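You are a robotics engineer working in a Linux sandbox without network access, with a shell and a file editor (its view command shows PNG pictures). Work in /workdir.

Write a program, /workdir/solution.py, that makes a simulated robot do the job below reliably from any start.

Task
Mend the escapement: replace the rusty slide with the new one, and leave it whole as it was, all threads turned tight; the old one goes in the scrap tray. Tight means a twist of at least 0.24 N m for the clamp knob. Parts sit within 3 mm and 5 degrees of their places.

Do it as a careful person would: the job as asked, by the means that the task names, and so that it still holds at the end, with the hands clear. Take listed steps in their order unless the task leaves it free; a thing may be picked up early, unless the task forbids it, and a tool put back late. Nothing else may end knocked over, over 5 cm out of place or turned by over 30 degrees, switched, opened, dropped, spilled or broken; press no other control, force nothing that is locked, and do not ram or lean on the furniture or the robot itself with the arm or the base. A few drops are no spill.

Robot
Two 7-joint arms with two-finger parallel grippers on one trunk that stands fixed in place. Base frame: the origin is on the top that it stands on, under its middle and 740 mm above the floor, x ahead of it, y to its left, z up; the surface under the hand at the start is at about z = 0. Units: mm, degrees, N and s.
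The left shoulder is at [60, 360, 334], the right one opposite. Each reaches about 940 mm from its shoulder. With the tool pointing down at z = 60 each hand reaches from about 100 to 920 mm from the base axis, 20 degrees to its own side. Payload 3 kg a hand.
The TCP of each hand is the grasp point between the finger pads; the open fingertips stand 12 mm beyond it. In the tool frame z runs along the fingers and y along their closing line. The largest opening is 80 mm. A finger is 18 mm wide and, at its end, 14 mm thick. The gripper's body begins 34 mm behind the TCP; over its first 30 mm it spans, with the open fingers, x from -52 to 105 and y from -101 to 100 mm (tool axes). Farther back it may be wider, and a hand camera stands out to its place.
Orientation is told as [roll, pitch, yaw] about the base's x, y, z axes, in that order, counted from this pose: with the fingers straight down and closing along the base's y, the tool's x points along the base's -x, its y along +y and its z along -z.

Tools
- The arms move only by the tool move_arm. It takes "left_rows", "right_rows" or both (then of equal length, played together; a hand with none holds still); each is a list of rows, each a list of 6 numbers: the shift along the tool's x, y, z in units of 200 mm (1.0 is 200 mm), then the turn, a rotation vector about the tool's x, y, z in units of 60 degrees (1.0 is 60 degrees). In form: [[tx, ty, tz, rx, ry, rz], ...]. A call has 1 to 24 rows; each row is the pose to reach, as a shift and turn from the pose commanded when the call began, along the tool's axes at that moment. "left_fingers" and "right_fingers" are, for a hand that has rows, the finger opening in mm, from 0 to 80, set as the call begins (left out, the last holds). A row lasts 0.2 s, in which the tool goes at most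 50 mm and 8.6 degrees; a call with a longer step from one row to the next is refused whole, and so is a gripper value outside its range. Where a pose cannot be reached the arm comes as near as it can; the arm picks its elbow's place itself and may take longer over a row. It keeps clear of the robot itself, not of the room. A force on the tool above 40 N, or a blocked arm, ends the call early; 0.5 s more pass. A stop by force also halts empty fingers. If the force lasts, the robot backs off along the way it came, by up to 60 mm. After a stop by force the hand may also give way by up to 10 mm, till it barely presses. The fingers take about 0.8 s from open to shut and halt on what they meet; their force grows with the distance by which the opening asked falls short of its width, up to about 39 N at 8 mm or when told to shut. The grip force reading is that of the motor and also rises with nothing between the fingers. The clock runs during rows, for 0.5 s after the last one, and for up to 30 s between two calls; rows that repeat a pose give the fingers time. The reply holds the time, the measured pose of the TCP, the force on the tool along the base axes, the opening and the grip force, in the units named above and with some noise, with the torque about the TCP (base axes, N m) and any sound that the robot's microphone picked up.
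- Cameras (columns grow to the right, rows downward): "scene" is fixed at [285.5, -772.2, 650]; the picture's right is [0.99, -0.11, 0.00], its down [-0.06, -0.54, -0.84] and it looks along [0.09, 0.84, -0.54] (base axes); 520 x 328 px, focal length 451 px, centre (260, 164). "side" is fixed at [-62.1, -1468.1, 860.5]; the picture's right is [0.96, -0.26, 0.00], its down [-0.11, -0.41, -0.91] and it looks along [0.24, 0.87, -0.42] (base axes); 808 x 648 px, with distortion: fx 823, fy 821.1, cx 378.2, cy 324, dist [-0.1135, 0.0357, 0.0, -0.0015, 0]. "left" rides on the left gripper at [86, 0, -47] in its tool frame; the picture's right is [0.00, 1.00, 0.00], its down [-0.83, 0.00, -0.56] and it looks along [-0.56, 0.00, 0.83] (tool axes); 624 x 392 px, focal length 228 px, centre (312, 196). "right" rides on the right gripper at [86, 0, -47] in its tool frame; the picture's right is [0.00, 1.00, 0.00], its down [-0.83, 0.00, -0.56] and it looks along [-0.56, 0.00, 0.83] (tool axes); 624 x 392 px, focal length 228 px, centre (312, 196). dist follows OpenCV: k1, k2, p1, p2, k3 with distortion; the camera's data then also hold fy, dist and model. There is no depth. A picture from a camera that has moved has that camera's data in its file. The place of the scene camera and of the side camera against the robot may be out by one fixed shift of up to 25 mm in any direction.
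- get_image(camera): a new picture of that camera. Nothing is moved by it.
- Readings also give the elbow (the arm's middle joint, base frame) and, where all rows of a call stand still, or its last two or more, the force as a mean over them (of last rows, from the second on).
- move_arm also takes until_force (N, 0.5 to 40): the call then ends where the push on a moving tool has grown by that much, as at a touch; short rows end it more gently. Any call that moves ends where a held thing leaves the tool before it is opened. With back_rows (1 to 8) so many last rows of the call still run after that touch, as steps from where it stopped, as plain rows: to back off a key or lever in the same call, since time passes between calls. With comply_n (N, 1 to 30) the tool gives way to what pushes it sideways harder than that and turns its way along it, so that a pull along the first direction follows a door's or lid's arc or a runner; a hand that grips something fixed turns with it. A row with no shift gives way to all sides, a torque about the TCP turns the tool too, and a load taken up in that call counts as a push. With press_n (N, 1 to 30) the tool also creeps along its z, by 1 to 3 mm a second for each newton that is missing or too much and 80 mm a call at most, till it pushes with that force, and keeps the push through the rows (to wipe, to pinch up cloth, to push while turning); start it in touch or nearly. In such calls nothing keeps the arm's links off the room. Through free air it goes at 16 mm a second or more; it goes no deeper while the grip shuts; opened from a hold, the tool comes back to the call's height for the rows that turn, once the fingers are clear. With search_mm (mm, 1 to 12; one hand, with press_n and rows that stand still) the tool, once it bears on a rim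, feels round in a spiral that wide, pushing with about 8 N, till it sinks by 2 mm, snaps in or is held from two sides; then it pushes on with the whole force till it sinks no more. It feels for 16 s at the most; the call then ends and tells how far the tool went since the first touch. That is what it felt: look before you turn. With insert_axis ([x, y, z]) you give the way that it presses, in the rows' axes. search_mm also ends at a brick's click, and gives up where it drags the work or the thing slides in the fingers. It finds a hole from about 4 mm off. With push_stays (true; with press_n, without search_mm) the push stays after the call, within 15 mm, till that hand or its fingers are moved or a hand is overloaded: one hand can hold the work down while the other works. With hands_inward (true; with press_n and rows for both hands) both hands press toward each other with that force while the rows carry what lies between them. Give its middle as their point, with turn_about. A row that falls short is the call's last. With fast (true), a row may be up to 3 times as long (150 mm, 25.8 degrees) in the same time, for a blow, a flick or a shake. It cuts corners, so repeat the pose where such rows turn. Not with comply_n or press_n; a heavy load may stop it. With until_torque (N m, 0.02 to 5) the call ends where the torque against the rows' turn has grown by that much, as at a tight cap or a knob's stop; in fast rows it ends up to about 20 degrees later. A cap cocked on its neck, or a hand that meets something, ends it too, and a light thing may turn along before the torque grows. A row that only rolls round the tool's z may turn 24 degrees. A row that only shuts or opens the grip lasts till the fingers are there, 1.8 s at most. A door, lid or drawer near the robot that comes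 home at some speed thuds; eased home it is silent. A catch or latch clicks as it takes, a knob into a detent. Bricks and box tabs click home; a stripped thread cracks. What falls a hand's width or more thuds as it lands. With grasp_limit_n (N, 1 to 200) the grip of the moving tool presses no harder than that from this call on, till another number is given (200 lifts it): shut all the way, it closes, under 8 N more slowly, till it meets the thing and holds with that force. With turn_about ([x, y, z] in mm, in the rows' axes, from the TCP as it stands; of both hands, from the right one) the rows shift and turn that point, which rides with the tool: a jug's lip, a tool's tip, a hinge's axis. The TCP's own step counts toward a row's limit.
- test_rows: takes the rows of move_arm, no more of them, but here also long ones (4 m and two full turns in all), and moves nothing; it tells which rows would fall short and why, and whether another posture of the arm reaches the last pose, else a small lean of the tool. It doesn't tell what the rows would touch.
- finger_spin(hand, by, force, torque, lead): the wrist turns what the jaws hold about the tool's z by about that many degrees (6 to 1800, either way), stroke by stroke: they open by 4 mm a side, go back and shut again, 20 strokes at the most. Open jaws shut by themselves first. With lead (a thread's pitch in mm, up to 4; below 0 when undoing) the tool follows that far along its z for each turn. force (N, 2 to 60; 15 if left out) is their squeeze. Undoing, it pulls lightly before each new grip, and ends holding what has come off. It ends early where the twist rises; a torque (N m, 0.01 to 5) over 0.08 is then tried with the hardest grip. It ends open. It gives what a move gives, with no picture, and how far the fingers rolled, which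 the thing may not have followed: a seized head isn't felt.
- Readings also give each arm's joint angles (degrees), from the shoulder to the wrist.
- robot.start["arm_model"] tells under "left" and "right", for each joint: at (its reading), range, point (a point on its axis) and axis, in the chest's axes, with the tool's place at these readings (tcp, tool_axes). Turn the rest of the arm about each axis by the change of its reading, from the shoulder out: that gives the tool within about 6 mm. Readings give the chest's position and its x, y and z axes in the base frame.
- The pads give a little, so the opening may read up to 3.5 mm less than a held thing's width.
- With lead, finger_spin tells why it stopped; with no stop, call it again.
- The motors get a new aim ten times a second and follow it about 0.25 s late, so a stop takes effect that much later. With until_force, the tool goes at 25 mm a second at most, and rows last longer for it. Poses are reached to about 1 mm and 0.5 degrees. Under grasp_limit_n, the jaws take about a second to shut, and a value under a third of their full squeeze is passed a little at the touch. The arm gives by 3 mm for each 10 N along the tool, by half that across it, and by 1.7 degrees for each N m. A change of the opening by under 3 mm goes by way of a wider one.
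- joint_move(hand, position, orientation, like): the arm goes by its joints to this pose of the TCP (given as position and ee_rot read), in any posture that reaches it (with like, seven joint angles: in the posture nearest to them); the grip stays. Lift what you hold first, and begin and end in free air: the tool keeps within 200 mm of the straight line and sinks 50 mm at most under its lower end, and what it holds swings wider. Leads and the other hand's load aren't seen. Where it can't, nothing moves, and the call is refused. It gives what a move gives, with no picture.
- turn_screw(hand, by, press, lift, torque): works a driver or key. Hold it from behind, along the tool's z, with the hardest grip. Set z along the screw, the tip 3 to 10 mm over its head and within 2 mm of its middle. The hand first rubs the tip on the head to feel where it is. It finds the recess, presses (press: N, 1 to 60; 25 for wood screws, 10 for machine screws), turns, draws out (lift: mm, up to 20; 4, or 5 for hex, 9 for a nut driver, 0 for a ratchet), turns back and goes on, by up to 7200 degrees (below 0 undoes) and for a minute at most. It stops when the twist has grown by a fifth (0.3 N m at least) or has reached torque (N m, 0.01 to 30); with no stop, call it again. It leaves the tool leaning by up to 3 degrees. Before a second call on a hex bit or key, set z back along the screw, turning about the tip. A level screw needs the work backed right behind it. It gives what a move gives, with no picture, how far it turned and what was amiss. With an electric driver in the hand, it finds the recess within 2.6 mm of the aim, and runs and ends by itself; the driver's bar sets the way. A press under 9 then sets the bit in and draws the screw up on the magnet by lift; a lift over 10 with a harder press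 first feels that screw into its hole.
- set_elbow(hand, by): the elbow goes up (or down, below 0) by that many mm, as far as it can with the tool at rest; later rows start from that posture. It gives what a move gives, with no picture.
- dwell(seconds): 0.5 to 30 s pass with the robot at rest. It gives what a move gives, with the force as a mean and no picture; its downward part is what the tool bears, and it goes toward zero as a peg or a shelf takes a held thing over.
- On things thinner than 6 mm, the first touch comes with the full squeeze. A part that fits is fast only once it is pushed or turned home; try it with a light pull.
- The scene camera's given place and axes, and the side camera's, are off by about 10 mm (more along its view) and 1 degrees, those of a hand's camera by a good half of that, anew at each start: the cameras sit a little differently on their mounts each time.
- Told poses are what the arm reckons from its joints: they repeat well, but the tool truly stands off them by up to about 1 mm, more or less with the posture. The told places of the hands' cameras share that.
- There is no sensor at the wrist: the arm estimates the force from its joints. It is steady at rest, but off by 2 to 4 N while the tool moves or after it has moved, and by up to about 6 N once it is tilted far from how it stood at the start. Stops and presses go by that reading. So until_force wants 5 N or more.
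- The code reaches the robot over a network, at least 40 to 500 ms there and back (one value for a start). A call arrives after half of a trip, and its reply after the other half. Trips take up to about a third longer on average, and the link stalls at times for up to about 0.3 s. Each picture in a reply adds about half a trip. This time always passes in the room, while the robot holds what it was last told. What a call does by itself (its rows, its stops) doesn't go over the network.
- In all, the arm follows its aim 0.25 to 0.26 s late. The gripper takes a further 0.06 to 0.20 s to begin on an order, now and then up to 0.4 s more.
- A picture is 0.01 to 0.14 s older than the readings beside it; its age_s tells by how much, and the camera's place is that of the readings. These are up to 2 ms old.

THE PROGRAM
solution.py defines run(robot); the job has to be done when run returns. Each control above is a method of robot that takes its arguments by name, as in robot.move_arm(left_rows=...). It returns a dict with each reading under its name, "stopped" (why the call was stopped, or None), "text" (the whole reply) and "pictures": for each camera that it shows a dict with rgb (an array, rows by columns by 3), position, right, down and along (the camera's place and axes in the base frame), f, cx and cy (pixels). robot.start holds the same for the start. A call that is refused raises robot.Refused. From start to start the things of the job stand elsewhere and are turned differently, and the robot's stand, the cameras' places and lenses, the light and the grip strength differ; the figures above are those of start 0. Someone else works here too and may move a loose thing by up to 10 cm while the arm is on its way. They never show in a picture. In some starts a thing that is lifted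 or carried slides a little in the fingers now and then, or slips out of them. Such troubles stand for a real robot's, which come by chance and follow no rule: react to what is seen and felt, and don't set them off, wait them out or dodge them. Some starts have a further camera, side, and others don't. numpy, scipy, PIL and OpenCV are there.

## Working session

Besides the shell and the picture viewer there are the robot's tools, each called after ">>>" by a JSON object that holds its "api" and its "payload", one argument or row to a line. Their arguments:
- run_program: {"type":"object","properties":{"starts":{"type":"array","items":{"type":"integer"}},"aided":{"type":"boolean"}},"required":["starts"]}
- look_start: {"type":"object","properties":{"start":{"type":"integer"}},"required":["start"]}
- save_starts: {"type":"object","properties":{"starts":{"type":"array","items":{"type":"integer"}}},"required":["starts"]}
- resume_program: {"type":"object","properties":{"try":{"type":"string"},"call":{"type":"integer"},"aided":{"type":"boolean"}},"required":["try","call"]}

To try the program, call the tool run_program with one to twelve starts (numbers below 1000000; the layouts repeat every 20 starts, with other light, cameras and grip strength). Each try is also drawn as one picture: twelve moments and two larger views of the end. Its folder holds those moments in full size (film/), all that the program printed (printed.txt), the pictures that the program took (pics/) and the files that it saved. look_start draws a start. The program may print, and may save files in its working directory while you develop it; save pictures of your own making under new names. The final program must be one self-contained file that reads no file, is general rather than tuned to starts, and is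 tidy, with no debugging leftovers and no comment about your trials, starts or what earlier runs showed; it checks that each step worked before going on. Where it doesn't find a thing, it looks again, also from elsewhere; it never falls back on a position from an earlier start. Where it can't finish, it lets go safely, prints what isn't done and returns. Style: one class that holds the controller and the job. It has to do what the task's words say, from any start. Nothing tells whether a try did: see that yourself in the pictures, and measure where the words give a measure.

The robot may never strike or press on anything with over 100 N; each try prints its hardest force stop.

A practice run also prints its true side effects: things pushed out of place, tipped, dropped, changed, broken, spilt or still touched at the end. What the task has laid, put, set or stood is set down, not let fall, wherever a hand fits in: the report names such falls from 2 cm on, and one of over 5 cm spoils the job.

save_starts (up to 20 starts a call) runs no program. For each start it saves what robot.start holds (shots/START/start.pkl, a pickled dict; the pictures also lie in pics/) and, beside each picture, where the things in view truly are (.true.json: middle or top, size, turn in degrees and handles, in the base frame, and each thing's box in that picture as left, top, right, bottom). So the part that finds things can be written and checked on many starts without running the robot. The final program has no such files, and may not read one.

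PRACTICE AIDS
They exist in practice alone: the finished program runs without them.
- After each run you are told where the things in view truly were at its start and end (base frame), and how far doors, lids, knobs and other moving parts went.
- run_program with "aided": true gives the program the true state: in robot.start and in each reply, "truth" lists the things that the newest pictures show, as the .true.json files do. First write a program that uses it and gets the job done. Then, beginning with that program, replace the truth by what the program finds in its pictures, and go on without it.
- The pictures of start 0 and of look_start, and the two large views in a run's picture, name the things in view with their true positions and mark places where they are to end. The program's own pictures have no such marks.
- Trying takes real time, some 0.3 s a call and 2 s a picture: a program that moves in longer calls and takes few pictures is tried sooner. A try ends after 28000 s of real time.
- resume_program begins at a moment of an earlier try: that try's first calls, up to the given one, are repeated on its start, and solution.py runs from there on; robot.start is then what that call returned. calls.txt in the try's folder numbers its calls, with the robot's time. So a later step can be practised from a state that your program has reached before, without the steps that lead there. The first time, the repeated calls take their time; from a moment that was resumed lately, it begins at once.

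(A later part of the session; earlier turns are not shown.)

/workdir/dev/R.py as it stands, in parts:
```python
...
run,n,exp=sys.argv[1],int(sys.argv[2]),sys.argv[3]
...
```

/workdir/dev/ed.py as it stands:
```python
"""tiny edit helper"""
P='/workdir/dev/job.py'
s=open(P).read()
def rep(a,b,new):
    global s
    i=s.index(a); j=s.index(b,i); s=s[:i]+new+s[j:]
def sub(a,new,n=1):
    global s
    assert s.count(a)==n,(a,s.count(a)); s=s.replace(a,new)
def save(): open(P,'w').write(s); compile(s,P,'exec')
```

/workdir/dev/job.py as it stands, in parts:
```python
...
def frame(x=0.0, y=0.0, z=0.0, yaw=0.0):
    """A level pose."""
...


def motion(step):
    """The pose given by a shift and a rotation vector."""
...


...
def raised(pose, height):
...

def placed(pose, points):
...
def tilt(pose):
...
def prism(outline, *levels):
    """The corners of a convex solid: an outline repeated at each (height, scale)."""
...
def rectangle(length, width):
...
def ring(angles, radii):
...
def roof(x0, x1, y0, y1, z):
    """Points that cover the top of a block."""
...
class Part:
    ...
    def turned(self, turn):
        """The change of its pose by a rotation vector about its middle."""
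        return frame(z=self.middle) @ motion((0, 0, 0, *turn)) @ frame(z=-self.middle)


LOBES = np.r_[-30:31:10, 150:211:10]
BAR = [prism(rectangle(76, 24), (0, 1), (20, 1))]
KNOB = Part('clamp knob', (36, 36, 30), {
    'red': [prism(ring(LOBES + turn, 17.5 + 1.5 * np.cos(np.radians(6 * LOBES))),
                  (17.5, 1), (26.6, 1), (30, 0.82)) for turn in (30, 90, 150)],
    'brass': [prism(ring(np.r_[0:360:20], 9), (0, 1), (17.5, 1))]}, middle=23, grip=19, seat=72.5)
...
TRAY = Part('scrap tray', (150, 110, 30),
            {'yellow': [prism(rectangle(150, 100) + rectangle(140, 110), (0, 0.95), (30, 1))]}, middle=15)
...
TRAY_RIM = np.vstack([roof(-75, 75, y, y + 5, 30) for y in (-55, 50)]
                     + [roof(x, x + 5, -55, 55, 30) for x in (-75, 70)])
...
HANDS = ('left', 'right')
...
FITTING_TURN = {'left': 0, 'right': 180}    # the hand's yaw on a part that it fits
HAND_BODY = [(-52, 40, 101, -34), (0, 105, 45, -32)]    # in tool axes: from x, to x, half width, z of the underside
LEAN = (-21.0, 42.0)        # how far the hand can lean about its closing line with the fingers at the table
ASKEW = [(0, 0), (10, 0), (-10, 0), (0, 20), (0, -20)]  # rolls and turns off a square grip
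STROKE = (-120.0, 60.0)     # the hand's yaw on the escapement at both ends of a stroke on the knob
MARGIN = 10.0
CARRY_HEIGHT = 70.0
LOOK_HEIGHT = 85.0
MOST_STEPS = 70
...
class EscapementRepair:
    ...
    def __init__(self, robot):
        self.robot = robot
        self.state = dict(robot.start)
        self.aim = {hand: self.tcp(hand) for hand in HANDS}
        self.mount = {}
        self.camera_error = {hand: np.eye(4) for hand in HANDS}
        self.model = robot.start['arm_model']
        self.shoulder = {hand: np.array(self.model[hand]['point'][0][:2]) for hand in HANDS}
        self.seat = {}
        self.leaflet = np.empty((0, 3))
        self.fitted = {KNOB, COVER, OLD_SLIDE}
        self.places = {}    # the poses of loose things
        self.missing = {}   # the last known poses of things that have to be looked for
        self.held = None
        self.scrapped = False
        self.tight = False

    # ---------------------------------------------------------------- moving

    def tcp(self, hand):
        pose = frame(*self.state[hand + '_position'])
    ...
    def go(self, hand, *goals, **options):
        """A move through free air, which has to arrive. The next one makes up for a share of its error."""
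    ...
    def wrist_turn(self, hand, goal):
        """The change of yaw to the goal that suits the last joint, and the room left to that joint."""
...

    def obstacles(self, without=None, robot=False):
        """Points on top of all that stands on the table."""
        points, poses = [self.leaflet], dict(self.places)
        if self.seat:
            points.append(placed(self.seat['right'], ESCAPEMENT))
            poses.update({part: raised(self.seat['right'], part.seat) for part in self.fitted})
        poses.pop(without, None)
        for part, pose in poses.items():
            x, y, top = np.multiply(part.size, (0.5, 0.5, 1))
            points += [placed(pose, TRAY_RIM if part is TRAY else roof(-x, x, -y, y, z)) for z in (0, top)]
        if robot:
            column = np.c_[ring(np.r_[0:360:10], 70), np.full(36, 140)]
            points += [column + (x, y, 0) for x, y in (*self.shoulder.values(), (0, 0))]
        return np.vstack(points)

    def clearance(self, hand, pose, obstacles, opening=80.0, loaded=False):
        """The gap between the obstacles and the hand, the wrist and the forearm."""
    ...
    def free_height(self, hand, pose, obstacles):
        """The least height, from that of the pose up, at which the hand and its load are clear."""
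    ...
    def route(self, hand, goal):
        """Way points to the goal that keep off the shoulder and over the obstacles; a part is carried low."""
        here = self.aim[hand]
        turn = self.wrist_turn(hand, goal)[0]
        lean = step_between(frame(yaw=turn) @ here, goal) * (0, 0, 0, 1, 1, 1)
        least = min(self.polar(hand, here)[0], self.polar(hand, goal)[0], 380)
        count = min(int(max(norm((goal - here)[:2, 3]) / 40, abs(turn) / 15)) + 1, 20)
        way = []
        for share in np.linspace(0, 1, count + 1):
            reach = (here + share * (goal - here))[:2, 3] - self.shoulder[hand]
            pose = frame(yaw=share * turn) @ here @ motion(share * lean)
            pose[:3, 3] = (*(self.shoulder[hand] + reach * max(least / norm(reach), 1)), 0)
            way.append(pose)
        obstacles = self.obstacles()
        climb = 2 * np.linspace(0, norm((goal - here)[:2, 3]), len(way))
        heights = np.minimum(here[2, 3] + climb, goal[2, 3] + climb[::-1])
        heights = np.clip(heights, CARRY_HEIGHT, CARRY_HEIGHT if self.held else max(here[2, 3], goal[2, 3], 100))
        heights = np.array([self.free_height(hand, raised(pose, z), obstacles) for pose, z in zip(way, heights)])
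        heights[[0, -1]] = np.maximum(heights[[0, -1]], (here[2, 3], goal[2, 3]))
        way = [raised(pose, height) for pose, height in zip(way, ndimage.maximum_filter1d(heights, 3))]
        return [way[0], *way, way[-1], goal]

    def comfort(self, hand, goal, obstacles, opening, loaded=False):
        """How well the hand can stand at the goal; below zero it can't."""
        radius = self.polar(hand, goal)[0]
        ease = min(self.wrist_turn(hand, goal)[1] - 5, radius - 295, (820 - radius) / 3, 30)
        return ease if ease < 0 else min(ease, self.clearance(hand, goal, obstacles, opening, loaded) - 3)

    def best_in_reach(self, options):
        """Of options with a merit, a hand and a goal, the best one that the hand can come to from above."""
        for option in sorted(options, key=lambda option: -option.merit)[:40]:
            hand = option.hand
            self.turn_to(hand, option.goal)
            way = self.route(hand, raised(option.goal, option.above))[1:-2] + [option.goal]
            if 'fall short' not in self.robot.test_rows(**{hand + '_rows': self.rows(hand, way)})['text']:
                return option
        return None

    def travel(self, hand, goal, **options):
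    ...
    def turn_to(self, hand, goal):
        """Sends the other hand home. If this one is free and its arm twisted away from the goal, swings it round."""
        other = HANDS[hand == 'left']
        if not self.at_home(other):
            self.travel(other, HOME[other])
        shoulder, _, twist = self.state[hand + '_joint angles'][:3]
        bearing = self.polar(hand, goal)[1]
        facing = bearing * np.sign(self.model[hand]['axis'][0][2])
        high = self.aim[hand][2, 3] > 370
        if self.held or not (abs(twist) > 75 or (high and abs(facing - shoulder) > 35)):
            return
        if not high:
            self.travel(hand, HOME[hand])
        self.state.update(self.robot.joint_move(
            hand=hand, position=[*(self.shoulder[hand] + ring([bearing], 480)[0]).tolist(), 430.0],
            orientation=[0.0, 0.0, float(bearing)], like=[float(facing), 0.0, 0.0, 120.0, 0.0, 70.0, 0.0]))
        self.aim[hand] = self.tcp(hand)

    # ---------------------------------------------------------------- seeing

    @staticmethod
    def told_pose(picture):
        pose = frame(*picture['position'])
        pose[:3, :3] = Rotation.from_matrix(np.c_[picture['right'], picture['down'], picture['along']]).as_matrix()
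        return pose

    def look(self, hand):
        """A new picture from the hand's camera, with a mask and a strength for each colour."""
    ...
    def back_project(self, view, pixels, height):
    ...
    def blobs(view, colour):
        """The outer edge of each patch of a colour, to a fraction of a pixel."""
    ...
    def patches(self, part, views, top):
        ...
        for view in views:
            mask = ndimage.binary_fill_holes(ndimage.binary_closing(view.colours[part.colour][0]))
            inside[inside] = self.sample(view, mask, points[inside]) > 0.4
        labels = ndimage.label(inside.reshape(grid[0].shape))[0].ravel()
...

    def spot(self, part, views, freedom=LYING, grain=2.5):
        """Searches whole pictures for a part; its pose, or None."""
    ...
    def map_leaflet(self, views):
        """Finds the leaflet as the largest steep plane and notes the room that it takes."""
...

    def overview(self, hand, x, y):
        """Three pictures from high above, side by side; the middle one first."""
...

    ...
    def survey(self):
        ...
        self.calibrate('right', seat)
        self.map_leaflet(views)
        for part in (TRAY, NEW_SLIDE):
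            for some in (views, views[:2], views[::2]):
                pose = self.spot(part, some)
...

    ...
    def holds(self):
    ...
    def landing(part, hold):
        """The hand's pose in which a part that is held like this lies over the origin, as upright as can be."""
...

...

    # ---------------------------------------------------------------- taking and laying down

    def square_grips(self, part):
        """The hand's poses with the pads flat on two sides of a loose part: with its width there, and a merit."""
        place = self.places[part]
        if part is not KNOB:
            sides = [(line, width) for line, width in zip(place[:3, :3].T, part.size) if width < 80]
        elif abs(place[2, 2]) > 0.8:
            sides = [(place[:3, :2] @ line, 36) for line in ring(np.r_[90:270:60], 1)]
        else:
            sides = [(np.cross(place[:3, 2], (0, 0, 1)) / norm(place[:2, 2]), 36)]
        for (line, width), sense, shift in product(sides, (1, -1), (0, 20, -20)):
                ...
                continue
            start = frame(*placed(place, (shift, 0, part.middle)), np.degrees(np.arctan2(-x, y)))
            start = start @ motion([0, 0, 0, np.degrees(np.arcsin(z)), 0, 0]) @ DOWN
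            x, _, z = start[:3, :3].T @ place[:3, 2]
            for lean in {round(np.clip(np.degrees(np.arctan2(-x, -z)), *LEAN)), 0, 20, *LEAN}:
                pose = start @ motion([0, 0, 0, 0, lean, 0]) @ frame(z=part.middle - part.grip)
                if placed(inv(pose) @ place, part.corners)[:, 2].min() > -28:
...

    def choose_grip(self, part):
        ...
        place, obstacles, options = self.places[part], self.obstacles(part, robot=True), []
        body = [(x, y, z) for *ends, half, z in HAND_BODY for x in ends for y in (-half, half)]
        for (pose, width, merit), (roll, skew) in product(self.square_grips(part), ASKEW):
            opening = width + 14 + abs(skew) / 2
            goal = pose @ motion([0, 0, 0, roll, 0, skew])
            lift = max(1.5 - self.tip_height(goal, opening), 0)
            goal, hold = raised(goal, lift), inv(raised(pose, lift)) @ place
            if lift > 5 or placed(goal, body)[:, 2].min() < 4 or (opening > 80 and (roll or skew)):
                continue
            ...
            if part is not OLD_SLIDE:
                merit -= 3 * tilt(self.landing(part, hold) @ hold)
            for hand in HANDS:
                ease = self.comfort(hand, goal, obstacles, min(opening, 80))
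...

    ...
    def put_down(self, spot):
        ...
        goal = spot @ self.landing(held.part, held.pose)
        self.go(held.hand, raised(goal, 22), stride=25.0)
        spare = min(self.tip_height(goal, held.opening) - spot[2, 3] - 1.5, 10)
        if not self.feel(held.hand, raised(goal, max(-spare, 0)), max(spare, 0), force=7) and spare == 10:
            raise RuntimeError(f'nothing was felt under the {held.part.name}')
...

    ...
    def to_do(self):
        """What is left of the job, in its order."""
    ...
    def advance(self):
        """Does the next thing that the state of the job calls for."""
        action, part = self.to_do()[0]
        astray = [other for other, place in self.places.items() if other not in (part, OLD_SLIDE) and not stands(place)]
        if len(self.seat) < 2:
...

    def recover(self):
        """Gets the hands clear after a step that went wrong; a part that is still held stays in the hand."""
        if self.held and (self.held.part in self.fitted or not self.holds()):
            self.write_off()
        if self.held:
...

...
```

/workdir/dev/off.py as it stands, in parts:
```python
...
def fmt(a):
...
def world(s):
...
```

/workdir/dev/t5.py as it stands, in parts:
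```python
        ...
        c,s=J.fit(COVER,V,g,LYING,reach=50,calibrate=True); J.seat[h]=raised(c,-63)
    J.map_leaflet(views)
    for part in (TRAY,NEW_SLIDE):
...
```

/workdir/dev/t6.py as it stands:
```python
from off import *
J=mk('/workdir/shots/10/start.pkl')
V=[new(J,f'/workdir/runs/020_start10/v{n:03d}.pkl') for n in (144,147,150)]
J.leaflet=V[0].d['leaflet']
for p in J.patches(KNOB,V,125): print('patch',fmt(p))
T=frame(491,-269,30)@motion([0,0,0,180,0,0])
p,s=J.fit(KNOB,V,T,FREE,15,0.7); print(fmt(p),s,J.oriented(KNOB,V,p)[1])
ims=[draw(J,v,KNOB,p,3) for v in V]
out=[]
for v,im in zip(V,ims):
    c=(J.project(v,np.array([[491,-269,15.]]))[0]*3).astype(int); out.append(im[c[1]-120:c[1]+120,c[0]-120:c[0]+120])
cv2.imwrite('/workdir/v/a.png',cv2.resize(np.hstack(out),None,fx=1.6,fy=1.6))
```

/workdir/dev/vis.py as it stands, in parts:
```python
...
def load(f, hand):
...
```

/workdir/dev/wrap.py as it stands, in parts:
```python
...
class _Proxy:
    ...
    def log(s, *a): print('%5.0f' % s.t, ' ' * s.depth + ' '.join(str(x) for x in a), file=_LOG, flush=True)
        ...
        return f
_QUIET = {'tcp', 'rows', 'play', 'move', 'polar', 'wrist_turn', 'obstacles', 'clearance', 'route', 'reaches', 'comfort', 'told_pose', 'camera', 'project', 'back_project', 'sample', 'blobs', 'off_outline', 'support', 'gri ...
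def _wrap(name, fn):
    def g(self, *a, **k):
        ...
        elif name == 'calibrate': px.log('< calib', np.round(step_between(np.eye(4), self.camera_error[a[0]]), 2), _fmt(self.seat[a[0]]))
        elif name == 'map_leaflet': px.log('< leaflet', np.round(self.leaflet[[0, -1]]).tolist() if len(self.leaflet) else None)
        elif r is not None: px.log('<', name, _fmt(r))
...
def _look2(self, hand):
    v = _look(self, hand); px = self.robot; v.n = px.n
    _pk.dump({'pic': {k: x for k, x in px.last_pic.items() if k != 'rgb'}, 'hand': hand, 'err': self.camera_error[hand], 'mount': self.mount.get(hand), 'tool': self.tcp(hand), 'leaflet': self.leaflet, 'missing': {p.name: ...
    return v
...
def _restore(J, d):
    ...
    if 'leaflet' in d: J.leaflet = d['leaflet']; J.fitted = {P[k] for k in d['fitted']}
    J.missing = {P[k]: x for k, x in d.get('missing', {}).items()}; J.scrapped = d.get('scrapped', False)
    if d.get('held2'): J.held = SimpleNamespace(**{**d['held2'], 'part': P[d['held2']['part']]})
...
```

```bash
cd /workdir/dev; python3 - <<'E'
import pickle
for s in (0,7,10):
    d=pickle.load(open(f'/workdir/shots/{s}/start.pkl','rb')); print([k for k in d if 'chest' in k], d['chest position'], d['arm_model']['left']['point'][:2])
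E
python3 - <<'E'
from ed import *
sub('''        return frame(z=self.middle) @ motion((0, 0, 0, *turn)) @ frame(z=-self.middle)
''','''        return frame(z=self.middle) @ motion((0, 0, 0, *turn)) @ frame(z=-self.middle)

    def settled_tilt(self, pose):
        """The tilt that it falls to when it is let go in this pose."""
        on_side = np.argmax(abs(pose[2, :3]) / self.size) < 2
        return 90 if on_side else 180 * (pose[2, 2] < 0)
''')
rep("HAND_BODY = [","ASKEW =",'''HAND_BODY = [(-52, 40, 101, -34), (0, 105, 45, -32)]    # in tool axes: from x, to x, half width, z of the underside
HAND_CORNERS = np.array([(x, y, z) for *ends, half, z in HAND_BODY for x in ends for y in (-half, half)])
HAND_HULL = np.vstack([HAND_CORNERS, HAND_CORNERS - (0, 0, 80), prism(ring(np.r_[0:360:45], 55), (-290, 1))])
WRIST = (0.0, 0.0, -207.0)  # in tool axes
ARM_LENGTH = 785.0          # from the shoulder to the wrist
LEAN = (-28.0, 55.0)        # how far the hand can lean about its closing line with the fingers near the table
''')
sub('''        self.leaflet = np.empty((0, 3))
''','''        self.leaflet = np.empty((0, 3))
        self.wall = np.inf
''')
sub('''        self.tight = False

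''','''        self.tight = False
        self.choice = None  # the hand and goal last chosen
        self.failed = []    # choices after which something went wrong

''')
sub('''    def obstacles(self, without=None, robot=False):''','''    def drawn_in(self, hand, pose):
        """The pose, shifted as far as the arm's length and the wall call for."""
        arm = placed(pose, WRIST) - self.state['chest position'] - self.model[hand]['point'][1]
        pose = frame(*arm[:2] / norm(arm[:2]) * min(ARM_LENGTH - norm(arm), 0)) @ pose
        return frame(min(self.wall - placed(pose, HAND_HULL)[:, 0].max(), 0)) @ pose

    def obstacles(self, without=None, robot=False):''')
sub('''            x, y, top = np.multiply(part.size, (0.5, 0.5, 1))
            points += [placed(pose, TRAY_RIM if part is TRAY else roof(-x, x, -y, y, z)) for z in (0, top)]
''','''            x, y, top = np.multiply(part.size, (0.5, 0.5, 1))
            faces = TRAY_RIM if part is TRAY else np.vstack([roof(-x, x, -y, y, z) for z in (0, top)])
            points.append(placed(pose, faces))
''')
sub('''        heights = np.array([self.free_height(hand, raised(pose, z), obstacles) for pose, z in zip(way, heights)])
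        heights[[0, -1]] = np.maximum(heights[[0, -1]], (here[2, 3], goal[2, 3]))
        way = [raised(pose, height) for pose, height in zip(way, ndimage.maximum_filter1d(heights, 3))]
''','''        way = [self.drawn_in(hand, raised(pose, z)) for pose, z in zip(way, heights)]
        heights = np.array([self.free_height(hand, pose, obstacles) for pose in way])
        heights[[0, -1]] = np.maximum(heights[[0, -1]], (here[2, 3], goal[2, 3]))
        way = [raised(pose, z - pose[2, 3]) for pose, z in zip(way, ndimage.maximum_filter1d(heights, 3))]
''')
sub('''        ease = min(self.wrist_turn(hand, goal)[1] - 5, radius - 295, (820 - radius) / 3, 30)
        return ease if ease < 0 else min(ease, self.clearance(hand, goal, obstacles, opening, loaded) - 3)
''','''        ease = min(self.wrist_turn(hand, goal)[1] - 5, radius - 295, (820 - radius) / 3, 30)
        if ease < 0 or not np.allclose(self.drawn_in(hand, goal), goal):
            return -1.0
        return min(ease, self.clearance(hand, goal, obstacles, opening, loaded) - 3)
''')
sub('''        for option in sorted(options, key=lambda option: -option.merit)[:40]:
            hand = option.hand
''','''        def demerit(option):
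            return 30 * sum(hand == option.hand and (abs(goal - option.goal) < (0.2, 0.2, 0.2, 15)).all()
                            for hand, goal in self.failed) - option.merit

        for option in sorted(options, key=demerit)[:40]:
            hand = option.hand
''')
sub('''['text']:
                return option
''','''['text']:
                self.choice = hand, option.goal
                return option
''')
sub("ring([bearing], 480)[0]","ring([bearing], 440)[0]")
sub('''            mask = ndimage.binary_fill_holes(ndimage.binary_closing(view.colours[part.colour][0]))
''','''            mask = np.zeros(view.grey.shape, np.uint8)
            for edge in self.blobs(view, part.colour):
                cv2.fillConvexPoly(mask, cv2.convexHull(np.int32(edge + 0.5)), 1)
''')
sub('''    def overview(self, hand, x, y):''','''    def find_wall(self, views):
        """Notes how far ahead the long blue rail begins that runs along the wall."""
        edges = [self.back_project(view, edge, 0) for view in views for edge in self.blobs(view, 'blue')]
        self.wall = min((np.percentile(edge[:, 0], 20) for edge in edges if np.ptp(edge[:, 1]) > 300), default=np.inf)

    def overview(self, hand, x, y):''')
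sub('''        self.map_leaflet(views)
''','''        self.map_leaflet(views)
        self.find_wall(views)
''')
rep('''    @staticmethod
    def tip_height''','''    # ---------------------------------------------------------------- taking''','''    @staticmethod
    def headroom(pose, opening):
        """How much lower the hand could be before it came too near the table."""
        tips = [(x, y, 12) for x, y in rectangle(18, opening + 28)]
        return min(placed(pose, tips)[:, 2].min() - 1.5, placed(pose, HAND_CORNERS)[:, 2].min() - 4)

''')
sub("{round(np.clip(np.degrees(np.arctan2(-x, -z)), *LEAN)), 0, 20, *LEAN}","{round(np.clip(np.degrees(np.arctan2(-x, -z)), *LEAN)), -26, -20, 0, 20, 40, 50}")
sub('''        body = [(x, y, z) for *ends, half, z in HAND_BODY for x in ends for y in (-half, half)]
''','')
sub("lift = max(1.5 - self.tip_height(goal, opening), 0)","lift = max(-self.headroom(goal, opening), 0)")
sub("if lift > 5 or placed(goal, body)[:, 2].min() < 4 or (opening","if lift > 5 or (opening")
sub('''                merit -= 3 * tilt(self.landing(part, hold) @ hold)
''','''                laid = self.landing(part, hold) @ hold
                merit -= 3 * tilt(laid) + part.settled_tilt(laid)
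''')
sub("spare = min(self.tip_height(goal, held.opening) - spot[2, 3] - 1.5, 10)","spare = min(self.headroom(goal, held.opening) - spot[2, 3], 10)")
sub("self.go(held.hand, raised(goal, 22), stride=25.0)\n        spare = min(self.headroom(goal, held.opening) - spot[2, 3], 10)\n","spare = min(self.headroom(goal, held.opening) - spot[2, 3], 10)\n        self.go(held.hand, raised(goal, max(22, 10 - spare)), stride=25.0)\n")
sub('''        if self.held and (self.held.part in self.fitted or not self.holds()):
''','''        self.failed += [self.choice] * bool(self.choice)
        if self.held and (self.held.part in self.fitted or not self.holds()):
''')
sub('''        action, part = self.to_do()[0]
''','''        self.choice = None
        action, part = self.to_do()[0]
''')
save()
E
sed -i "s/'tip_height'/'headroom', 'drawn_in'/; s/'leaflet': self.leaflet,/'leaflet': self.leaflet, 'wall': self.wall,/; s/    J.missing = /    J.wall = d.get('wall', d['seat']['right'][0, 3] + 445); J.missing = /; s/        elif name == 'map_leaflet'/        elif name == 'find_wall': px.log('< wall', round(self.wall - self.seat['right'][0, 3]))\n        elif name == 'map_leaflet'/" wrap.py
sed -i "s/    J.map_leaflet(views)/    J.map_leaflet(views); J.find_wall(views); print('   wall',J.wall-K[0,3])/" t5.py; python3 t6.py; python3 t5.py
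```

```text
['chest position', 'chest axes'] [-0.0, 0.0, 334.1] [[60.0, 360.0, 0.0], [60.0, 360.0, 0.0]]
['chest position', 'chest axes'] [0.0, 0.0, 334.0] [[60.0, 360.0, 0.0], [60.0, 360.0, 0.0]]
['chest position', 'chest axes'] [-0.2, 0.0, 333.8] [[60.0, 360.0, 0.0], [60.0, 360.0, 0.0]]
patch <493.3 -268.9 15.7|0.0 0.0 90.0>
<492.9 -267.2 32.5|1.0 -0.1 160.2> 0.8418038929633723 0.5
14 <0.8 -0.5 0.0|0.0 0.0 0.2> 1.3
   wall 442.98095113162344
   scrap tray ['<0.1 -1.0 -179.8>0.97 0.0s', '<-0.1 -1.5 -179.7>0.97 0.0s', '<0.2 -0.5 -179.8>0.97 0.0s']
   new slide ['<-1.4 1.5 0.8>0.90/0.36 0.1s', '<-0.9 1.6 1.4>0.89/0.36 0.1s', '<-1.8 1.4 0.4>0.90/0.36 0.1s']
   lying ['None', 'None', 'None'] free ['None', '<237.1 -125.5 74.5|17.1 -0.4 150.1>', '<240.3 -120.2 60.0|1.9 2.1 90.0>', '<227.4 -323.0 -1.5|13.8 0.5 -178.4>'] 9.0
21 <-0.0 2.3 0.0|0.0 0.0 -0.9> 0.9
   wall 437.9666889768657
   scrap tray ['<-0.1 2.8 179.5>0.97 0.0s', '<-0.1 3.3 179.5>0.97 0.0s', '<0.1 2.3 179.5>0.96 0.0s']
   new slide ['<1.6 1.4 -0.5>0.91/-0.01 0.1s', '<1.0 1.1 -0.6>0.91/-0.05 0.2s', '<2.1 1.6 -0.5>0.92/-0.00 0.2s']
   lying ['None', 'None', 'None'] free ['None', '<289.1 -117.5 74.5|2.1 -7.9 89.6>', '<290.7 -120.4 59.8|2.1 -1.8 -90.4>', '<279.0 -320.3 1.1|-24.5 2.5 171.9>'] 7.9
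22 <-4.4 -1.2 0.0|0.0 0.0 0.2> 1.6
   wall 447.28514154896516
   scrap tray ['<0.3 2.0 -179.9>0.96 0.0s', '<-0.2 2.2 180.0>0.96 0.0s', '<0.6 1.6 -179.9>0.96 0.0s']
   new slide ['<1.4 -3.8 -1.0>0.90/0.26 0.1s', '<2.4 -3.5 -1.3>0.90/0.26 0.1s', '<1.3 -4.7 -2.4>0.89/0.21 0.3s']
   lying ['None', 'None', 'None'] free ['None', '<344.9 -65.9 74.8|15.1 -2.5 -29.3>', '<341.8 -70.1 59.5|10.5 3.0 89.6>', '<478.8 -192.9 1.9|-20.2 9.4 26.7>'] 7.9
29 <1.9 13.9 0.0|0.0 0.0 0.0> 1.2
   wall 442.4222767714175
   scrap tray ['<-1.3 3.9 179.7>0.93 0.0s', '<-2.2 4.1 179.8>0.93 0.0s', '<-0.7 3.6 179.7>0.93 0.0s']
   new slide ['<0.1 -5.6 -1.6>0.90/0.27 0.1s', '<1.3 -6.1 -2.1>0.90/0.29 0.2s', '<-0.6 -5.2 -2.6>0.90/0.26 0.2s']
   lying ['None', 'None', 'None'] free ['None', '<296.4 28.6 74.5|8.2 9.7 -151.8>', '<292.5 30.3 62.8|-2.1 0.5 89.9>', '<485.0 13.8 3.9|-21.8 9.7 74.8>'] 8.6
32 <2.4 5.8 0.0|0.0 0.0 0.1> 1.2
   wall 444.4150515026872
   new slide ['<-2.0 0.3 -0.7>0.92/0.36 0.1s', '<-2.0 0.4 -0.5>0.91/0.36 0.1s', '<-1.9 0.3 -0.8>0.92/0.36 0.2s']
   lying ['None', 'None', 'None'] free ['None', '<241.9 29.4 73.5|-0.3 3.3 149.7>', '<241.1 30.2 63.0|-0.5 0.1 90.0>', '<188.7 -243.3 -1.3|13.2 1.6 157.9>'] 7.7
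36 <0.8 -3.0 0.0|0.0 0.0 0.2> 1.2
   wall 442.79778525151266
   scrap tray ['<0.3 0.0 179.7>0.94 0.0s', '<0.1 -0.1 179.7>0.94 0.0s', '<0.6 -0.1 179.7>0.94 0.0s']
   new slide ['<0.9 2.3 0.1>0.91/0.42 0.1s', '<0.6 2.5 -0.1>0.91/0.42 0.2s', '<1.7 2.1 0.7>0.91/0.41 0.2s']
   lying ['None', 'None', 'None'] free ['None', '<286.3 -119.8 74.7|9.8 -1.4 89.5>', '<290.6 -120.2 62.3|1.8 -1.9 -90.1>', '<421.7 -79.9 0.7|13.9 -0.7 -63.4>'] 6.3
38 <3.8 -6.1 0.0|0.0 0.0 0.5> 1.4
   wall 444.2467076448594
   scrap tray ['<1.3 1.2 179.9>0.86 0.1s', '<0.6 1.3 179.9>0.86 0.0s', '<1.5 1.5 179.9>0.86 0.0s']
   new slide ['<0.3 3.3 -1.1>0.89/0.18 0.2s', '<-0.6 3.3 -3.0>0.89/0.17 0.2s', '<0.5 3.2 -0.2>0.89/0.17 0.2s']
   lying ['None', 'None', 'None'] free ['None', '<339.8 -21.0 73.8|1.5 1.2 29.7>', '<340.7 -21.2 61.8|9.3 1.5 90.1>', '<524.2 -28.3 10.6|73.1 -21.7 97.1>'] 8.7
39 <5.1 8.0 0.0|0.0 0.0 0.1> 1.3
   wall 439.3382705435447
   scrap tray ['<-1.0 3.1 179.9>0.93 0.1s', '<-1.4 3.4 179.5>0.93 0.0s', '<-0.8 2.6 179.9>0.93 0.0s']
   new slide ['<1.0 0.8 -0.8>0.93/0.46 0.1s', '<1.3 1.2 -0.9>0.93/0.44 0.2s', '<0.3 0.5 -0.5>0.93/0.44 0.2s']
   lying ['None', 'None', 'None'] free ['None', '<295.6 -21.0 74.6|-9.0 -9.4 29.3>', '<293.7 -7.4 37.4|8.2 37.5 -87.3>', '<136.6 -95.8 1.8|0.9 4.2 21.4>'] 10.2
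```

```bash
cd /workdir; W=150 dev/L 020 7 305 322; cat > dev/go.py <<'E'
def _experiment(J, px):
    J.run()
E
cd dev; python3 R.py 020_start10 126 go.py; grep -c . ../runs/020_start10/calls.txt; sed -n 122,128p ../runs/020_start10/calls.txt | cut -c1-100
```

```text
 306 #169 L 9 {'until_force': 10} [266.1,-273.4,17.7] [-0.1,-0.2,-148.2] F [1.1,-0.9,-0.8] Tz -0.14 op 38.4 0.1 j [68,47,4,97,-4,36,-74] 
 307 #170 L 1 {gl: 200,f: 0.0} [266.2,-273.4,17.6] [-0.1,-0.2,-148.2] F [1.4,-1.2,-0.5] Tz -0.13 op 23.9 31.5 j [68,47,4,97,-4,36,-74] 
 307 > draw_clear 
 308 #171 L 4 {'until_force': 20} [265.7,-272.6,31.8] [-0.2,-0.2,-148.2] F [0.7,-0.6,-3.1] Tz -0.37 op 23.9 31.3 j [68,45,4,98,-4,37,-74] 
 308 > insert 42 
 308 > travel left <290.6 -119.7 123.0|0.0 0.0 -90.0 v> 
 311 #172 L 14 [275.9,-209.7,121.4] [0.3,-0.4,-124.0] F [0.5,-1.1,-0.3] Tz -0.19 op 0.0 23.2 j [69,27,0,115,0,38,-55] STOP r 8 (left hand): the held t
 311 !! raised in travel RuntimeError('the left hand did not arrive (r 8 (left hand): the held thing left the tool; 
 311 > recover 
 311 > write_off 
 312 #173 L 1 {gl: 200,f: 38.0} [275.6,-209.7,121.2] [0.2,-0.4,-124.1] F [0.5,-0.5,-0.9] Tz -0.24 op 38.0 0.1 j [69,27,0,115,0,38,-55] 
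 313 #174 L 3 [276,-209.9,149.9] [0.2,-0.4,-124.1] F [0.4,-0.3,-1.6] Tz -0.3 op 38.0 0.0 j [69,24,0,114,0,41,-55] 
 313 > locate new slide 
 313 > overview left 420 -120 
 313 > travel left <420.0 -210.0 380.0|0.0 20.0 0.0 v> {'fingers': 80}
 319 #175 L 23 {f: 80.0} [420.1,-211.2,380.1] [0.1,19.9,-0.3] F [0,-0.8,-1.1] Tz -0.13 op 80.2 0.1 j [63,33,-16,64,23,97,49] 
 319 > travel left <420.0 -120.0 380.0|0.0 20.0 0.0 v> {'fingers': 80}
 322 #177 L 8 {f: 80.0} [419.7,-120.9,380.3] [0.1,19.9,-0.3] F [0.9,-0.5,-1.0] Tz -0.2 op 80.2 0.1 j [63,17,-18,88,19,90,43] 
 322 > travel left <420.0 -30.0 380.0|0.0 20.0 0.0 v> {'fingers': 80}
219
122 187.3 s move_arm
123 188.7 s move_arm
124 194.1 s move_arm
125 194.9 s move_arm
126 194.9 s get_image
127 197.2 s move_arm
128 197.3 s get_image
```

>>> {"api": "resume_program", "payload": {
  "try": "020_start10",
  "call": 125,
  "aided": true
}}

```text
start 10: the program ran to its end; ended at 816 s after 346 calls; force stops 0; side effects: none; picture: runs/021_start10/film.png
truly, at the start (base frame, mm): new slide middle [196.0, -137.0, 10.0], turned 143.0 degrees; cover plate middle [240.0, 30.0, 68.0], turned -90.0 degrees; clamp knob middle [240.0, 30.0, 87.0], turned -90.0 degrees; rusty slide middle [240.0, 30.0, 52.0], turned -90.0 degrees; scrap tray top [210.0, 310.0, 4.0], turned -90.0 degrees; leaflet middle [484.0, 296.0, 133.0], turned -95.0 degrees; scrap tray middle [210.0, 310.0, 15.0], turned -90.0 degrees
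truly, at the end (base frame, mm): new slide middle [196.0, -137.0, 10.0], turned 143.0 degrees; cover plate middle [240.0, 30.0, 68.0], turned -90.0 degrees; clamp knob middle [491.0, -269.0, 15.0], turned -140.0 degrees; rusty slide middle [240.0, 30.0, 52.0], turned -90.0 degrees; scrap tray top [210.0, 310.0, 4.0], turned -90.0 degrees
217 no hand can get at the clamp knob
248 no hand can get at the clamp knob
278 no hand can get at the clamp knob
310 no hand can get at the clamp knob
341 no hand can get at the clamp knob
373 no hand can get at the clamp knob
405 no hand can get at the clamp knob
438 no hand can get at the clamp knob
469 no hand can get at the clamp knob
499 no hand can get at the clamp knob
528 no hand can get at the clamp knob
560 no hand can get at the clamp knob
589 no hand can get at the clamp knob
618 no hand can get at the clamp knob
649 no hand can get at the clamp knob
681 no hand can get at the clamp knob
715 no hand can get at the clamp knob
746 no hand can get at the clamp knob
778 no hand can get at the clamp knob
810 no hand can get at the clamp knob
Not done: take off the cover plate, scrap the rusty slide, fit the new slide, fit the cover plate, fit the clamp knob, tighten the clamp knob.
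t 816.4 calls 471
```

```bash
cd /workdir; W=200 dev/L 021 10 205 218 | tail -12; cat > dev/t8.py <<'E'
from off import *
J=world(10); J.wall=685
J.fitted.discard(KNOB); J.places[KNOB]=frame(491,-269,30)@motion([0,0,0,180,0,0])@frame(yaw=20)
part=KNOB; obst=J.obstacles(part,robot=True)
for pose,w,m in J.square_grips(KNOB):
    print(fmt(pose),w,m,round(J.headroom(pose,50),1),[round(J.comfort(h,pose,obst,50)) for h in HANDS])
E
cd dev; python3 t8.py | head -20
```

```text
 214 < best_in_reach {merit=-45.99 hand=left goal=<391.6 -318.8 146.8|0.0 20.0 180.0 v>}
 214 > travel left <391.6 -318.8 146.8|0.0 20.0 180.0 v> {'fingers': 80}
 217 #140 L 8 {f: 80.0} [391.1,-318.7,147.5] [0,19.8,-179.8] F [-0.2,-0.9,-1.3] Tz 0.1 op 80.0 0.1 j [63,46,5,80,-29,50,-95] 
 217 < close_views [view135,view138,view141]
 217 > spot clamp knob [view135,view138,view141] [50,50,50,50,50..] {'grain': 0.7}
 217 < spot <492.7 -267.3 32.5|0.5 -0.1 160.4 v>
 217 < LOCATED clamp knob <492.7 -267.3 32.5|0.5 -0.1 160.4 v> TRUE [[491,-269,15.0],-140,180]
 217 > pick_up clamp knob 
 217 > choose_grip clamp knob 
 217 > best_in_reach 0 
 217 !! raised in choose_grip RuntimeError('no hand can get at the clamp knob')
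 217 > recover 
<491.0 -269.0 3.0|0.0 0.0 160.0> 36 -9.0 -10.5 [19, 30]
<493.4 -269.9 3.9|0.0 40.0 160.0> 36 -19.0 -12.5 [18, 30]
<493.9 -270.0 4.4|0.0 50.0 160.0> 36 -21.5 -17.6 [18, 30]
<491.0 -269.0 3.0|0.0 0.0 -20.0> 36 -9.0 -10.5 [19, 30]
<488.6 -268.1 3.9|-0.0 40.0 -20.0> 36 -19.0 -12.5 [-1, -1]
<488.1 -268.0 4.4|-0.0 50.0 -20.0> 36 -21.5 -17.6 [-1, -1]
<487.9 -267.9 4.7|0.0 55.0 -20.0> 36 -22.75 -22.4 [-1, -1]
<491.0 -269.0 3.0|0.0 0.0 100.0> 36 -9.0 -10.5 [-1, 30]
<491.4 -271.5 3.9|0.0 40.0 100.0> 36 -19.0 -12.5 [-1, 30]
<491.5 -272.0 4.4|-0.0 50.0 100.0> 36 -21.5 -17.6 [-1, 30]
<491.0 -269.0 3.0|0.0 0.0 -80.0> 36 -9.0 -10.5 [19, 22]
<490.6 -266.5 3.9|-0.0 40.0 -80.0> 36 -19.0 -12.5 [-1, 22]
<490.5 -266.0 4.4|0.0 50.0 -80.0> 36 -21.5 -17.6 [-1, 22]
<490.4 -265.8 4.7|-0.0 55.0 -80.0> 36 -22.75 -22.4 [-1, 22]
<491.0 -269.0 3.0|0.0 0.0 40.0> 36 -9.0 -10.5 [19, 30]
<489.0 -270.7 3.9|0.0 40.0 40.0> 36 -19.0 -12.5 [19, 30]
<488.7 -271.0 4.4|0.0 50.0 40.0> 36 -21.5 -17.6 [-1, -1]
<491.0 -269.0 3.0|0.0 0.0 -140.0> 36 -9.0 -10.5 [19, -1]
<493.0 -267.3 3.9|-0.0 40.0 -140.0> 36 -19.0 -12.5 [-1, -1]
<493.3 -267.0 4.4|0.0 50.0 -140.0> 36 -21.5 -17.6 [-1, -1]
```

```bash
cd /workdir/dev; python3 - <<'E'
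from ed import *
sub('''        place = self.places[part]
        if part is not KNOB:
            sides = [(line, width) for line, width in zip(place[:3, :3].T, part.size) if width < 80]
        elif abs(place[2, 2]) > 0.8:
            sides = [(place[:3, :2] @ line, 36) for line in ring(np.r_[90:270:60], 1)]
        else:
''','''        place, middle, depth = self.places[part], part.middle, part.middle - part.grip
        if part is not KNOB:
            sides = [(line, width) for line, width in zip(place[:3, :3].T, part.size) if width < 80]
        elif place[2, 2] > 0.8:
            sides = [(place[:3, :2] @ line, 36) for line in ring(np.r_[90:270:60], 1)]
        elif place[2, 2] < -0.8:    # upside down, it is taken by its collar
            sides, middle, depth = [(place[:3, :2] @ line, 18) for line in ring(np.r_[0:180:30], 1)], 2, 0
        else:
''')
sub("placed(place, (shift, 0, part.middle))","placed(place, (shift, 0, middle))")
sub("@ frame(z=part.middle - part.grip)","@ frame(z=depth)")
save()
E
python3 R.py 020_start10 126 go.py
```

```text
(no output)
```

>>> {"api": "resume_program", "payload": {
  "try": "020_start10",
  "call": 125,
  "aided": true
}}

```text
start 10: the program ran to its end; ended at 884 s after 427 calls; force stops 0; side effects: none; picture: runs/022_start10/film.png
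truly, at the start (base frame, mm): new slide middle [196.0, -137.0, 10.0], turned 143.0 degrees; cover plate middle [240.0, 30.0, 68.0], turned -90.0 degrees; clamp knob middle [240.0, 30.0, 87.0], turned -90.0 degrees; rusty slide middle [240.0, 30.0, 52.0], turned -90.0 degrees; scrap tray top [210.0, 310.0, 4.0], turned -90.0 degrees; leaflet middle [484.0, 296.0, 133.0], turned -95.0 degrees; scrap tray middle [210.0, 310.0, 15.0], turned -90.0 degrees
truly, at the end (base frame, mm): new slide middle [240.0, 30.0, 52.0], turned -90.0 degrees; cover plate middle [240.0, 30.0, 68.0], turned -90.0 degrees; clamp knob middle [240.0, 30.0, 87.0], turned -1.0 degrees; rusty slide middle [209.0, 300.0, 14.0], turned -30.0 degrees; scrap tray top [210.0, 310.0, 4.0], turned -90.0 degrees; scrap tray middle [210.0, 310.0, 15.0], turned -90.0 degrees; leaflet middle [484.0, 296.0, 133.0], turned -95.0 degrees
245 the right hand was stopped on its way down
427 the rusty slide is not between the fingers
448 no hand can get at the rusty slide
466 no hand can get at the rusty slide
543 the left hand did not arrive (stopped in row 16 (left hand): the held thing left the tool; the commanded pose is now the measured one)
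The escapement is mended.
t 883.9 calls 552
```

```bash
cd /workdir; cat > dev/S <<'E'
#!/bin/bash
# S run start [t0 t1]: story of a run
awk -v a=${3:-0} -v b=${4:-99999} '$1+0>=a && $1+0<=b' /workdir/runs/$1_start$2/log.txt | grep -e LOCATED -e '!!' -e '< choose_grip' -e '< hold' -e 'RIG' -e '< carry_over' -e '> insert' -e '> lift_off' -e '> finish' -e '> unscrew' -e 'search_mm' -e Traceback -e 'STOP.*\(blocked\|above\|left the\)' | sed 's/  */ /g; s/, /,/g; s/\.0,/,/g; s/stopped in row/r/; s/; the commanded pose.*//; s/RuntimeError//; s/ opening=.*//' | cut -c1-${W:-190}
E
chmod +x dev/S; dev/S 022 10
```

```text
 218 < LOCATED clamp knob <492.5 -267.4 32.8|0.6 -0.3 159.8 v> TRUE [[491,-269,15.0],-140,180]
 233 < choose_grip {merit=-374.06 hand=right goal=<492.4 -267.4 30.8|-0.4 -28.0 10.0 v> hold=<1.0 -0.0 1.8|15.2 -24.4 146.7 v> width=18
 245 !! raised in pick_up ('the right hand was stopped on its way down')
 247 < choose_grip {merit=-371.05 hand=right goal=<487.5 -269.3 30.8|-0.1 -28.0 41.6 v> hold=<1.0 0.0 1.8|25.3 -13.9 116.9 v> width=18
 266 < carry_over <450.0 -240.0 0.0|0.0 0.0 44.9>
 266 < hold True <4.3 -0.1 -5.8|33.4 -17.6 112.6 v>
 296 < LOCATED clamp knob <464.6 -218.5 18.7|-89.7 11.8 -42.5 v> TRUE [[455,-230,17.0],136,90]
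 296 < choose_grip {merit=-42.72 hand=right goal=<450.0 -234.4 15.9|0.0 -20.0 47.5 v> hold=<21.3 0.0 -4.8|-69.9 -11.1 86.0> width=36
 320 < carry_over <420.0 -210.0 0.0|0.0 0.0 44.9>
 320 < hold True <20.2 -1.4 -4.6|-70.7 -11.9 82.1>
 349 < LOCATED clamp knob <423.1 -207.9 2.1|-10.3 6.6 59.7> TRUE [[422,-204,15.0],60,0]
 358 < choose_grip {merit=48.00 hand=left goal=<420.9 -204.4 20.6|-10.8 0.0 -0.3 v> hold=<2.3 0.0 -18.9|-4.9 -2.8 60.1> width=36
 378 < carry_over <390.0 -150.0 0.0|0.0 0.0 0.2>
 378 < hold False <2.3 0.0 -18.9|-4.9 -2.8 60.1>
 385 > lift_off cover plate 
 411 < carry_over <420.0 0.0 0.0|0.0 0.0 89.8>
 411 < hold True <-0.5 0.2 -7.8|-0.1 0.1 -179.9>
 417 > lift_off rusty slide 
 427 !! raised in draw_clear ('the rusty slide is not between the fingers')
 448 < LOCATED rusty slide <249.5 31.2 55.5|85.8 0.7 -90.4> TRUE [[240,30,52.0],-90,0]
 448 !! raised in choose_grip ('no hand can get at the rusty slide')
 466 < LOCATED rusty slide <249.4 29.5 56.8|86.4 1.0 -90.4> TRUE [[240,30,52.0],-90,0]
 466 !! raised in choose_grip ('no hand can get at the rusty slide')
 485 < LOCATED rusty slide seat TRUE [[240,30,52.0],-90,0]
 485 > lift_off rusty slide 
 503 < carry_over <210.5 302.0 4.0|0.0 0.0 149.7>
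 503 < hold True <0.5 0.2 -21.7|-0.1 0.3 180.0>
 520 < choose_grip {merit=30.17 hand=left goal=<195.6 -136.5 17.0|0.0 0.0 122.1 v> hold=<0.0 -0.0 -17.0|0.0 0.0 -0.0> width=24
 539 > insert 42 
 543 #333 L 24 [222.9,-33.9,115.5] [0,-0.3,-145.7] F [-1.3,1.3,0.6] Tz 0.07 op 0.0 29.9 j [80,5,-12,152,3,23,-81] STOP r 16 (left hand): the held thing left the tool
 543 !! raised in travel ('the left hand did not arrive (r 16 (left hand): the held thing left the tool
 573 < LOCATED new slide <221.2 -146.7 12.6|87.2 0.8 -175.6> TRUE [[220,-138,12.0],-176,90]
 573 < choose_grip {merit=-253.45 hand=left goal=<220.5 -139.1 19.7|0.9 20.0 -85.3 v> hold=<9.6 -0.0 -4.0|72.8 0.0 90.0 v> width=76
 594 < carry_over <270.0 -180.0 0.0|0.0 0.0 -89.8>
 594 < hold True <9.9 -0.2 -2.6|66.3 -0.1 89.4 v>
 622 < LOCATED new slide <270.0 -179.6 12.8|89.9 1.1 177.7> TRUE [[270,-170,12.0],177,90]
 622 < choose_grip {merit=-67.86 hand=left goal=<270.4 -167.2 19.4|1.2 -20.0 -92.7 v> hold=<9.4 0.0 -10.4|69.9 0.0 -90.0> width=76
 643 < carry_over <270.0 -180.0 0.0|0.0 0.0 -89.8>
 643 < hold True <9.6 -0.2 -13.6|62.0 -1.2 -90.1>
 649 < choose_grip {merit=47.86 hand=left goal=<268.5 -182.9 17.0|0.0 0.0 -178.5 v> hold=<0.0 0.0 -17.0|0.0 0.0 0.0> width=24
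 667 > insert 42 
 671 < hold True <0.6 -0.1 -17.2|-0.4 0.2 -0.1>
 687 < choose_grip {merit=41.72 hand=right goal=<419.6 1.1 13.5|0.0 0.0 89.9 v> hold=<0.0 0.0 -13.5|0.0 0.0 180.0> width=42
 702 > insert 63 
 705 < hold True <-1.2 0.1 -13.7|-0.1 -0.2 179.9>
 725 < choose_grip {merit=47.08 hand=left goal=<388.1 -146.1 19.0|0.0 0.0 -55.3 v> hold=<-0.0 -0.0 -19.0|0.0 0.0 120.0> width=36
 740 > insert 80.00 
 744 < hold True <3.2 -0.1 -19.3|-4.1 2.3 120.2>
 752 #453 L 2 {'press_n': 10,'search_mm': 4} [240.6,30.2,99.2] [0,4.3,-89.9] F [1.9,-0.5,1.3] Tz 0.09 op 35.0 37.8 j [49,2,12,158,-7,24,-23] STOP r 2 (left hand): it sank and bears again,or 
 754 > finish 
```

```bash
cd /workdir; W=200 dev/L 022 10 236 272 | grep -v -e test -e best_in; W=200 dev/L 022 10 366 384 | grep -v -e test -e best_in
```

```text
 238 #145 R 16 {f: 32.0} [492.2,-266.9,115.7] [-0.4,-28.1,9.8] F [-1,-0.1,3.3] Tz -0.05 op 32.2 0.0 j [-21,15,42,160,37,-24,-30] 
 238 > look_again right clamp knob 
 243 #147 R 18 {'until_force': 10} [488.7,-269.3,59.0] [-0.4,-28,9.4] F [-2,-1.1,3.4] Tz 0.06 op 32.2 0.1 j [-5,26,22,158,21,-33,-17] 
 243 > look_again right clamp knob 
 244 #149 R 2 [487.6,-269.4,56.6] [-0.4,-28.1,11.7] F [-2.6,-0.7,2.3] Tz 0.06 op 32.2 0.0 j [-4,26,19,159,16,-33,-16] 
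 245 #150 R 9 {'until_force': 10} [487.9,-269.8,47.0] [-0.4,-28,11.6] F [-3.5,-0.6,1.7] Tz 0.09 op 32.2 0.1 j [12,27,1,158,2,-34,-1] 
 245 !! raised in pick_up RuntimeError('the right hand was stopped on its way down')
 245 > recover 
 247 #151 R 7 [487.9,-268.8,150.4] [-0.4,-27.6,11.6] F [-1.4,-0.5,1.1] Tz -0.1 op 32.2 0.1 j [14,2,0,164,6,-14,-4] 
 247 > pick_up clamp knob 
 247 > choose_grip clamp knob 
 247 < choose_grip {merit=-371.05 hand=right goal=<487.5 -269.3 30.8|-0.1 -28.0 41.6 v> hold=<1.0 0.0 1.8|25.3 -13.9 116.9 v> width=18 opening=32.00}
 247 > travel right <487.5 -269.3 115.8|-0.1 -28.0 41.6 v> {'fingers': 32.0}
 250 #153 R 11 {f: 32.0} [488,-269,116.3] [0.2,-27.9,41.6] F [-1.8,-1.2,1.9] Tz 0.1 op 32.2 0.0 j [-21,16,12,150,-78,-19,29] 
 250 > look_again right clamp knob 
 255 #155 R 18 {'until_force': 10} [489,-270.8,58.9] [-0.1,-28,39.2] F [-1.3,0.2,4.2] Tz -0.02 op 32.2 0.0 j [-2,26,-2,154,-44,-28,2] 
 255 > look_again right clamp knob 
 256 #157 R 2 [487.9,-271,56.7] [-0.2,-28,40.9] F [-1,-0.8,2.5] Tz 0.07 op 32.2 0.1 j [-3,26,-2,154,-47,-28,1] 
 258 #158 R 9 {'until_force': 10} [488.4,-271,31.4] [-0.2,-28,40.9] F [-0.4,-0.4,3.7] Tz -0.06 op 32.2 0.1 j [0,31,-3,152,-42,-32,-3] 
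 260 #159 R 1 {gl: 200,f: 0.0} [488.4,-271,31.5] [-0.2,-28,40.9] F [-0.2,-0.3,3.8] Tz -0.06 op 17.4 37.6 j [0,31,-3,152,-42,-32,-3] 
 260 > draw_clear 
 261 #160 R 3 {'until_force': 20} [488.3,-270.8,46.0] [-0.2,-28,40.9] F [-2.5,0.9,1.5] Tz -0.18 op 17.4 38.0 j [-2,28,-2,153,-44,-30,-1] 
 261 > set_aside 
 261 > carry_over 457 
 261 > travel right <463.5 -226.6 64.8|-0.0 55.0 44.9 v> 
 266 #162 R 17 [463.7,-226.7,64.9] [0.3,55,45.3] F [-1.3,0.5,3.1] Tz 0.17 op 17.4 37.5 j [-10,46,39,109,-36,95,6] 
 266 < carry_over <450.0 -240.0 0.0|0.0 0.0 44.9>
 266 > put_down <450.0 -240.0 0.0|0.0 0.0 44.9> 
 266 < hold True <4.3 -0.1 -5.8|33.4 -17.6 112.6 v>
 268 #164 R 2 [467.4,-223.5,44.6] [-0.3,55.2,44.7] F [-1.4,-0.5,2.7] Tz 0.1 op 17.4 38.9 j [-8,49,37,107,-37,95,7] 
 270 #165 R 6 {'until_force': 7} [466.9,-223.9,27.2] [-0.3,55.2,44.8] F [-0.5,1.4,3.8] Tz 0.09 op 17.4 38.3 j [-8,51,36,106,-38,94,7] 
 270 > write_off 
 271 #166 R 1 {gl: 200,f: 32.0} [466.9,-223.9,27.2] [-0.3,55.2,44.8] F [-0.7,0.5,3.3] Tz 0.05 op 32.5 0.1 j [-8,51,36,106,-38,94,7] 
 368 #221 L 18 {'until_force': 10} [422.2,-204.4,48.6] [-11,0,-2.5] F [-0.4,0.4,1.1] Tz -0.15 op 49.9 0.0 j [54,42,3,105,11,25,44] 
 368 > look_again left clamp knob 
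 369 #223 L 2 [422.1,-204.5,46.8] [-11,0,-4.9] F [-0.4,0.2,0.8] Tz 0.11 op 49.9 0.0 j [54,42,4,104,11,25,42] 
 371 #224 L 9 {'until_force': 10} [422.6,-204.6,21.2] [-11,0,-4.9] F [0.1,-0.3,0.7] Tz 0.13 op 49.9 0.0 j [53,46,4,103,11,23,41] 
 373 #225 L 1 {gl: 200,f: 0.0} [422.6,-204.6,21.3] [-11,0,-4.9] F [0.1,0.1,0.5] Tz 0.11 op 35.0 38.2 j [53,46,4,103,11,23,41] 
 373 > draw_clear 
 374 #226 L 4 {'until_force': 20} [422,-204.6,36.3] [-11,0,-4.9] F [-0.1,0.6,-1.7] Tz -0.18 op 35.0 38.0 j [53,44,4,104,11,24,42] 
 374 > set_aside 
 374 > carry_over 522 
 374 > travel left <389.6 -150.0 64.0|0.0 5.6 0.2 v> 
 378 #228 L 7 [389.4,-150.7,64.1] [0,5.7,-0.1] F [2.2,0.3,-1.0] Tz 0.13 op 35.0 37.5 j [57,35,0,111,8,38,50] 
 378 < carry_over <390.0 -150.0 0.0|0.0 0.0 0.2>
 378 > put_down <390.0 -150.0 0.0|0.0 0.0 0.2> 
 378 < hold False <2.3 0.0 -18.9|-4.9 -2.8 60.1>
 380 #230 L 2 [389.5,-150.1,41.7] [0,5.7,0.4] F [1.6,-0.9,-0.4] Tz 0.03 op 35.0 37.3 j [56,37,0,111,8,35,50] 
 382 #231 L 11 {'until_force': 7} [390.1,-150.9,22.7] [0,5.7,0.4] F [0.3,-0.3,-1.2] Tz -0.02 op 35.0 38.1 j [56,40,0,110,8,34,50] STOP r 10 (left hand): force
 382 > write_off 
 384 #232 L 1 {gl: 200,f: 50.0} [389.2,-150.1,22.3] [0,5.7,0.4] F [0.1,0.1,-0.8] Tz -0.01 op 50.2 0.0 j [56,40,0,110,8,34,50] 
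```

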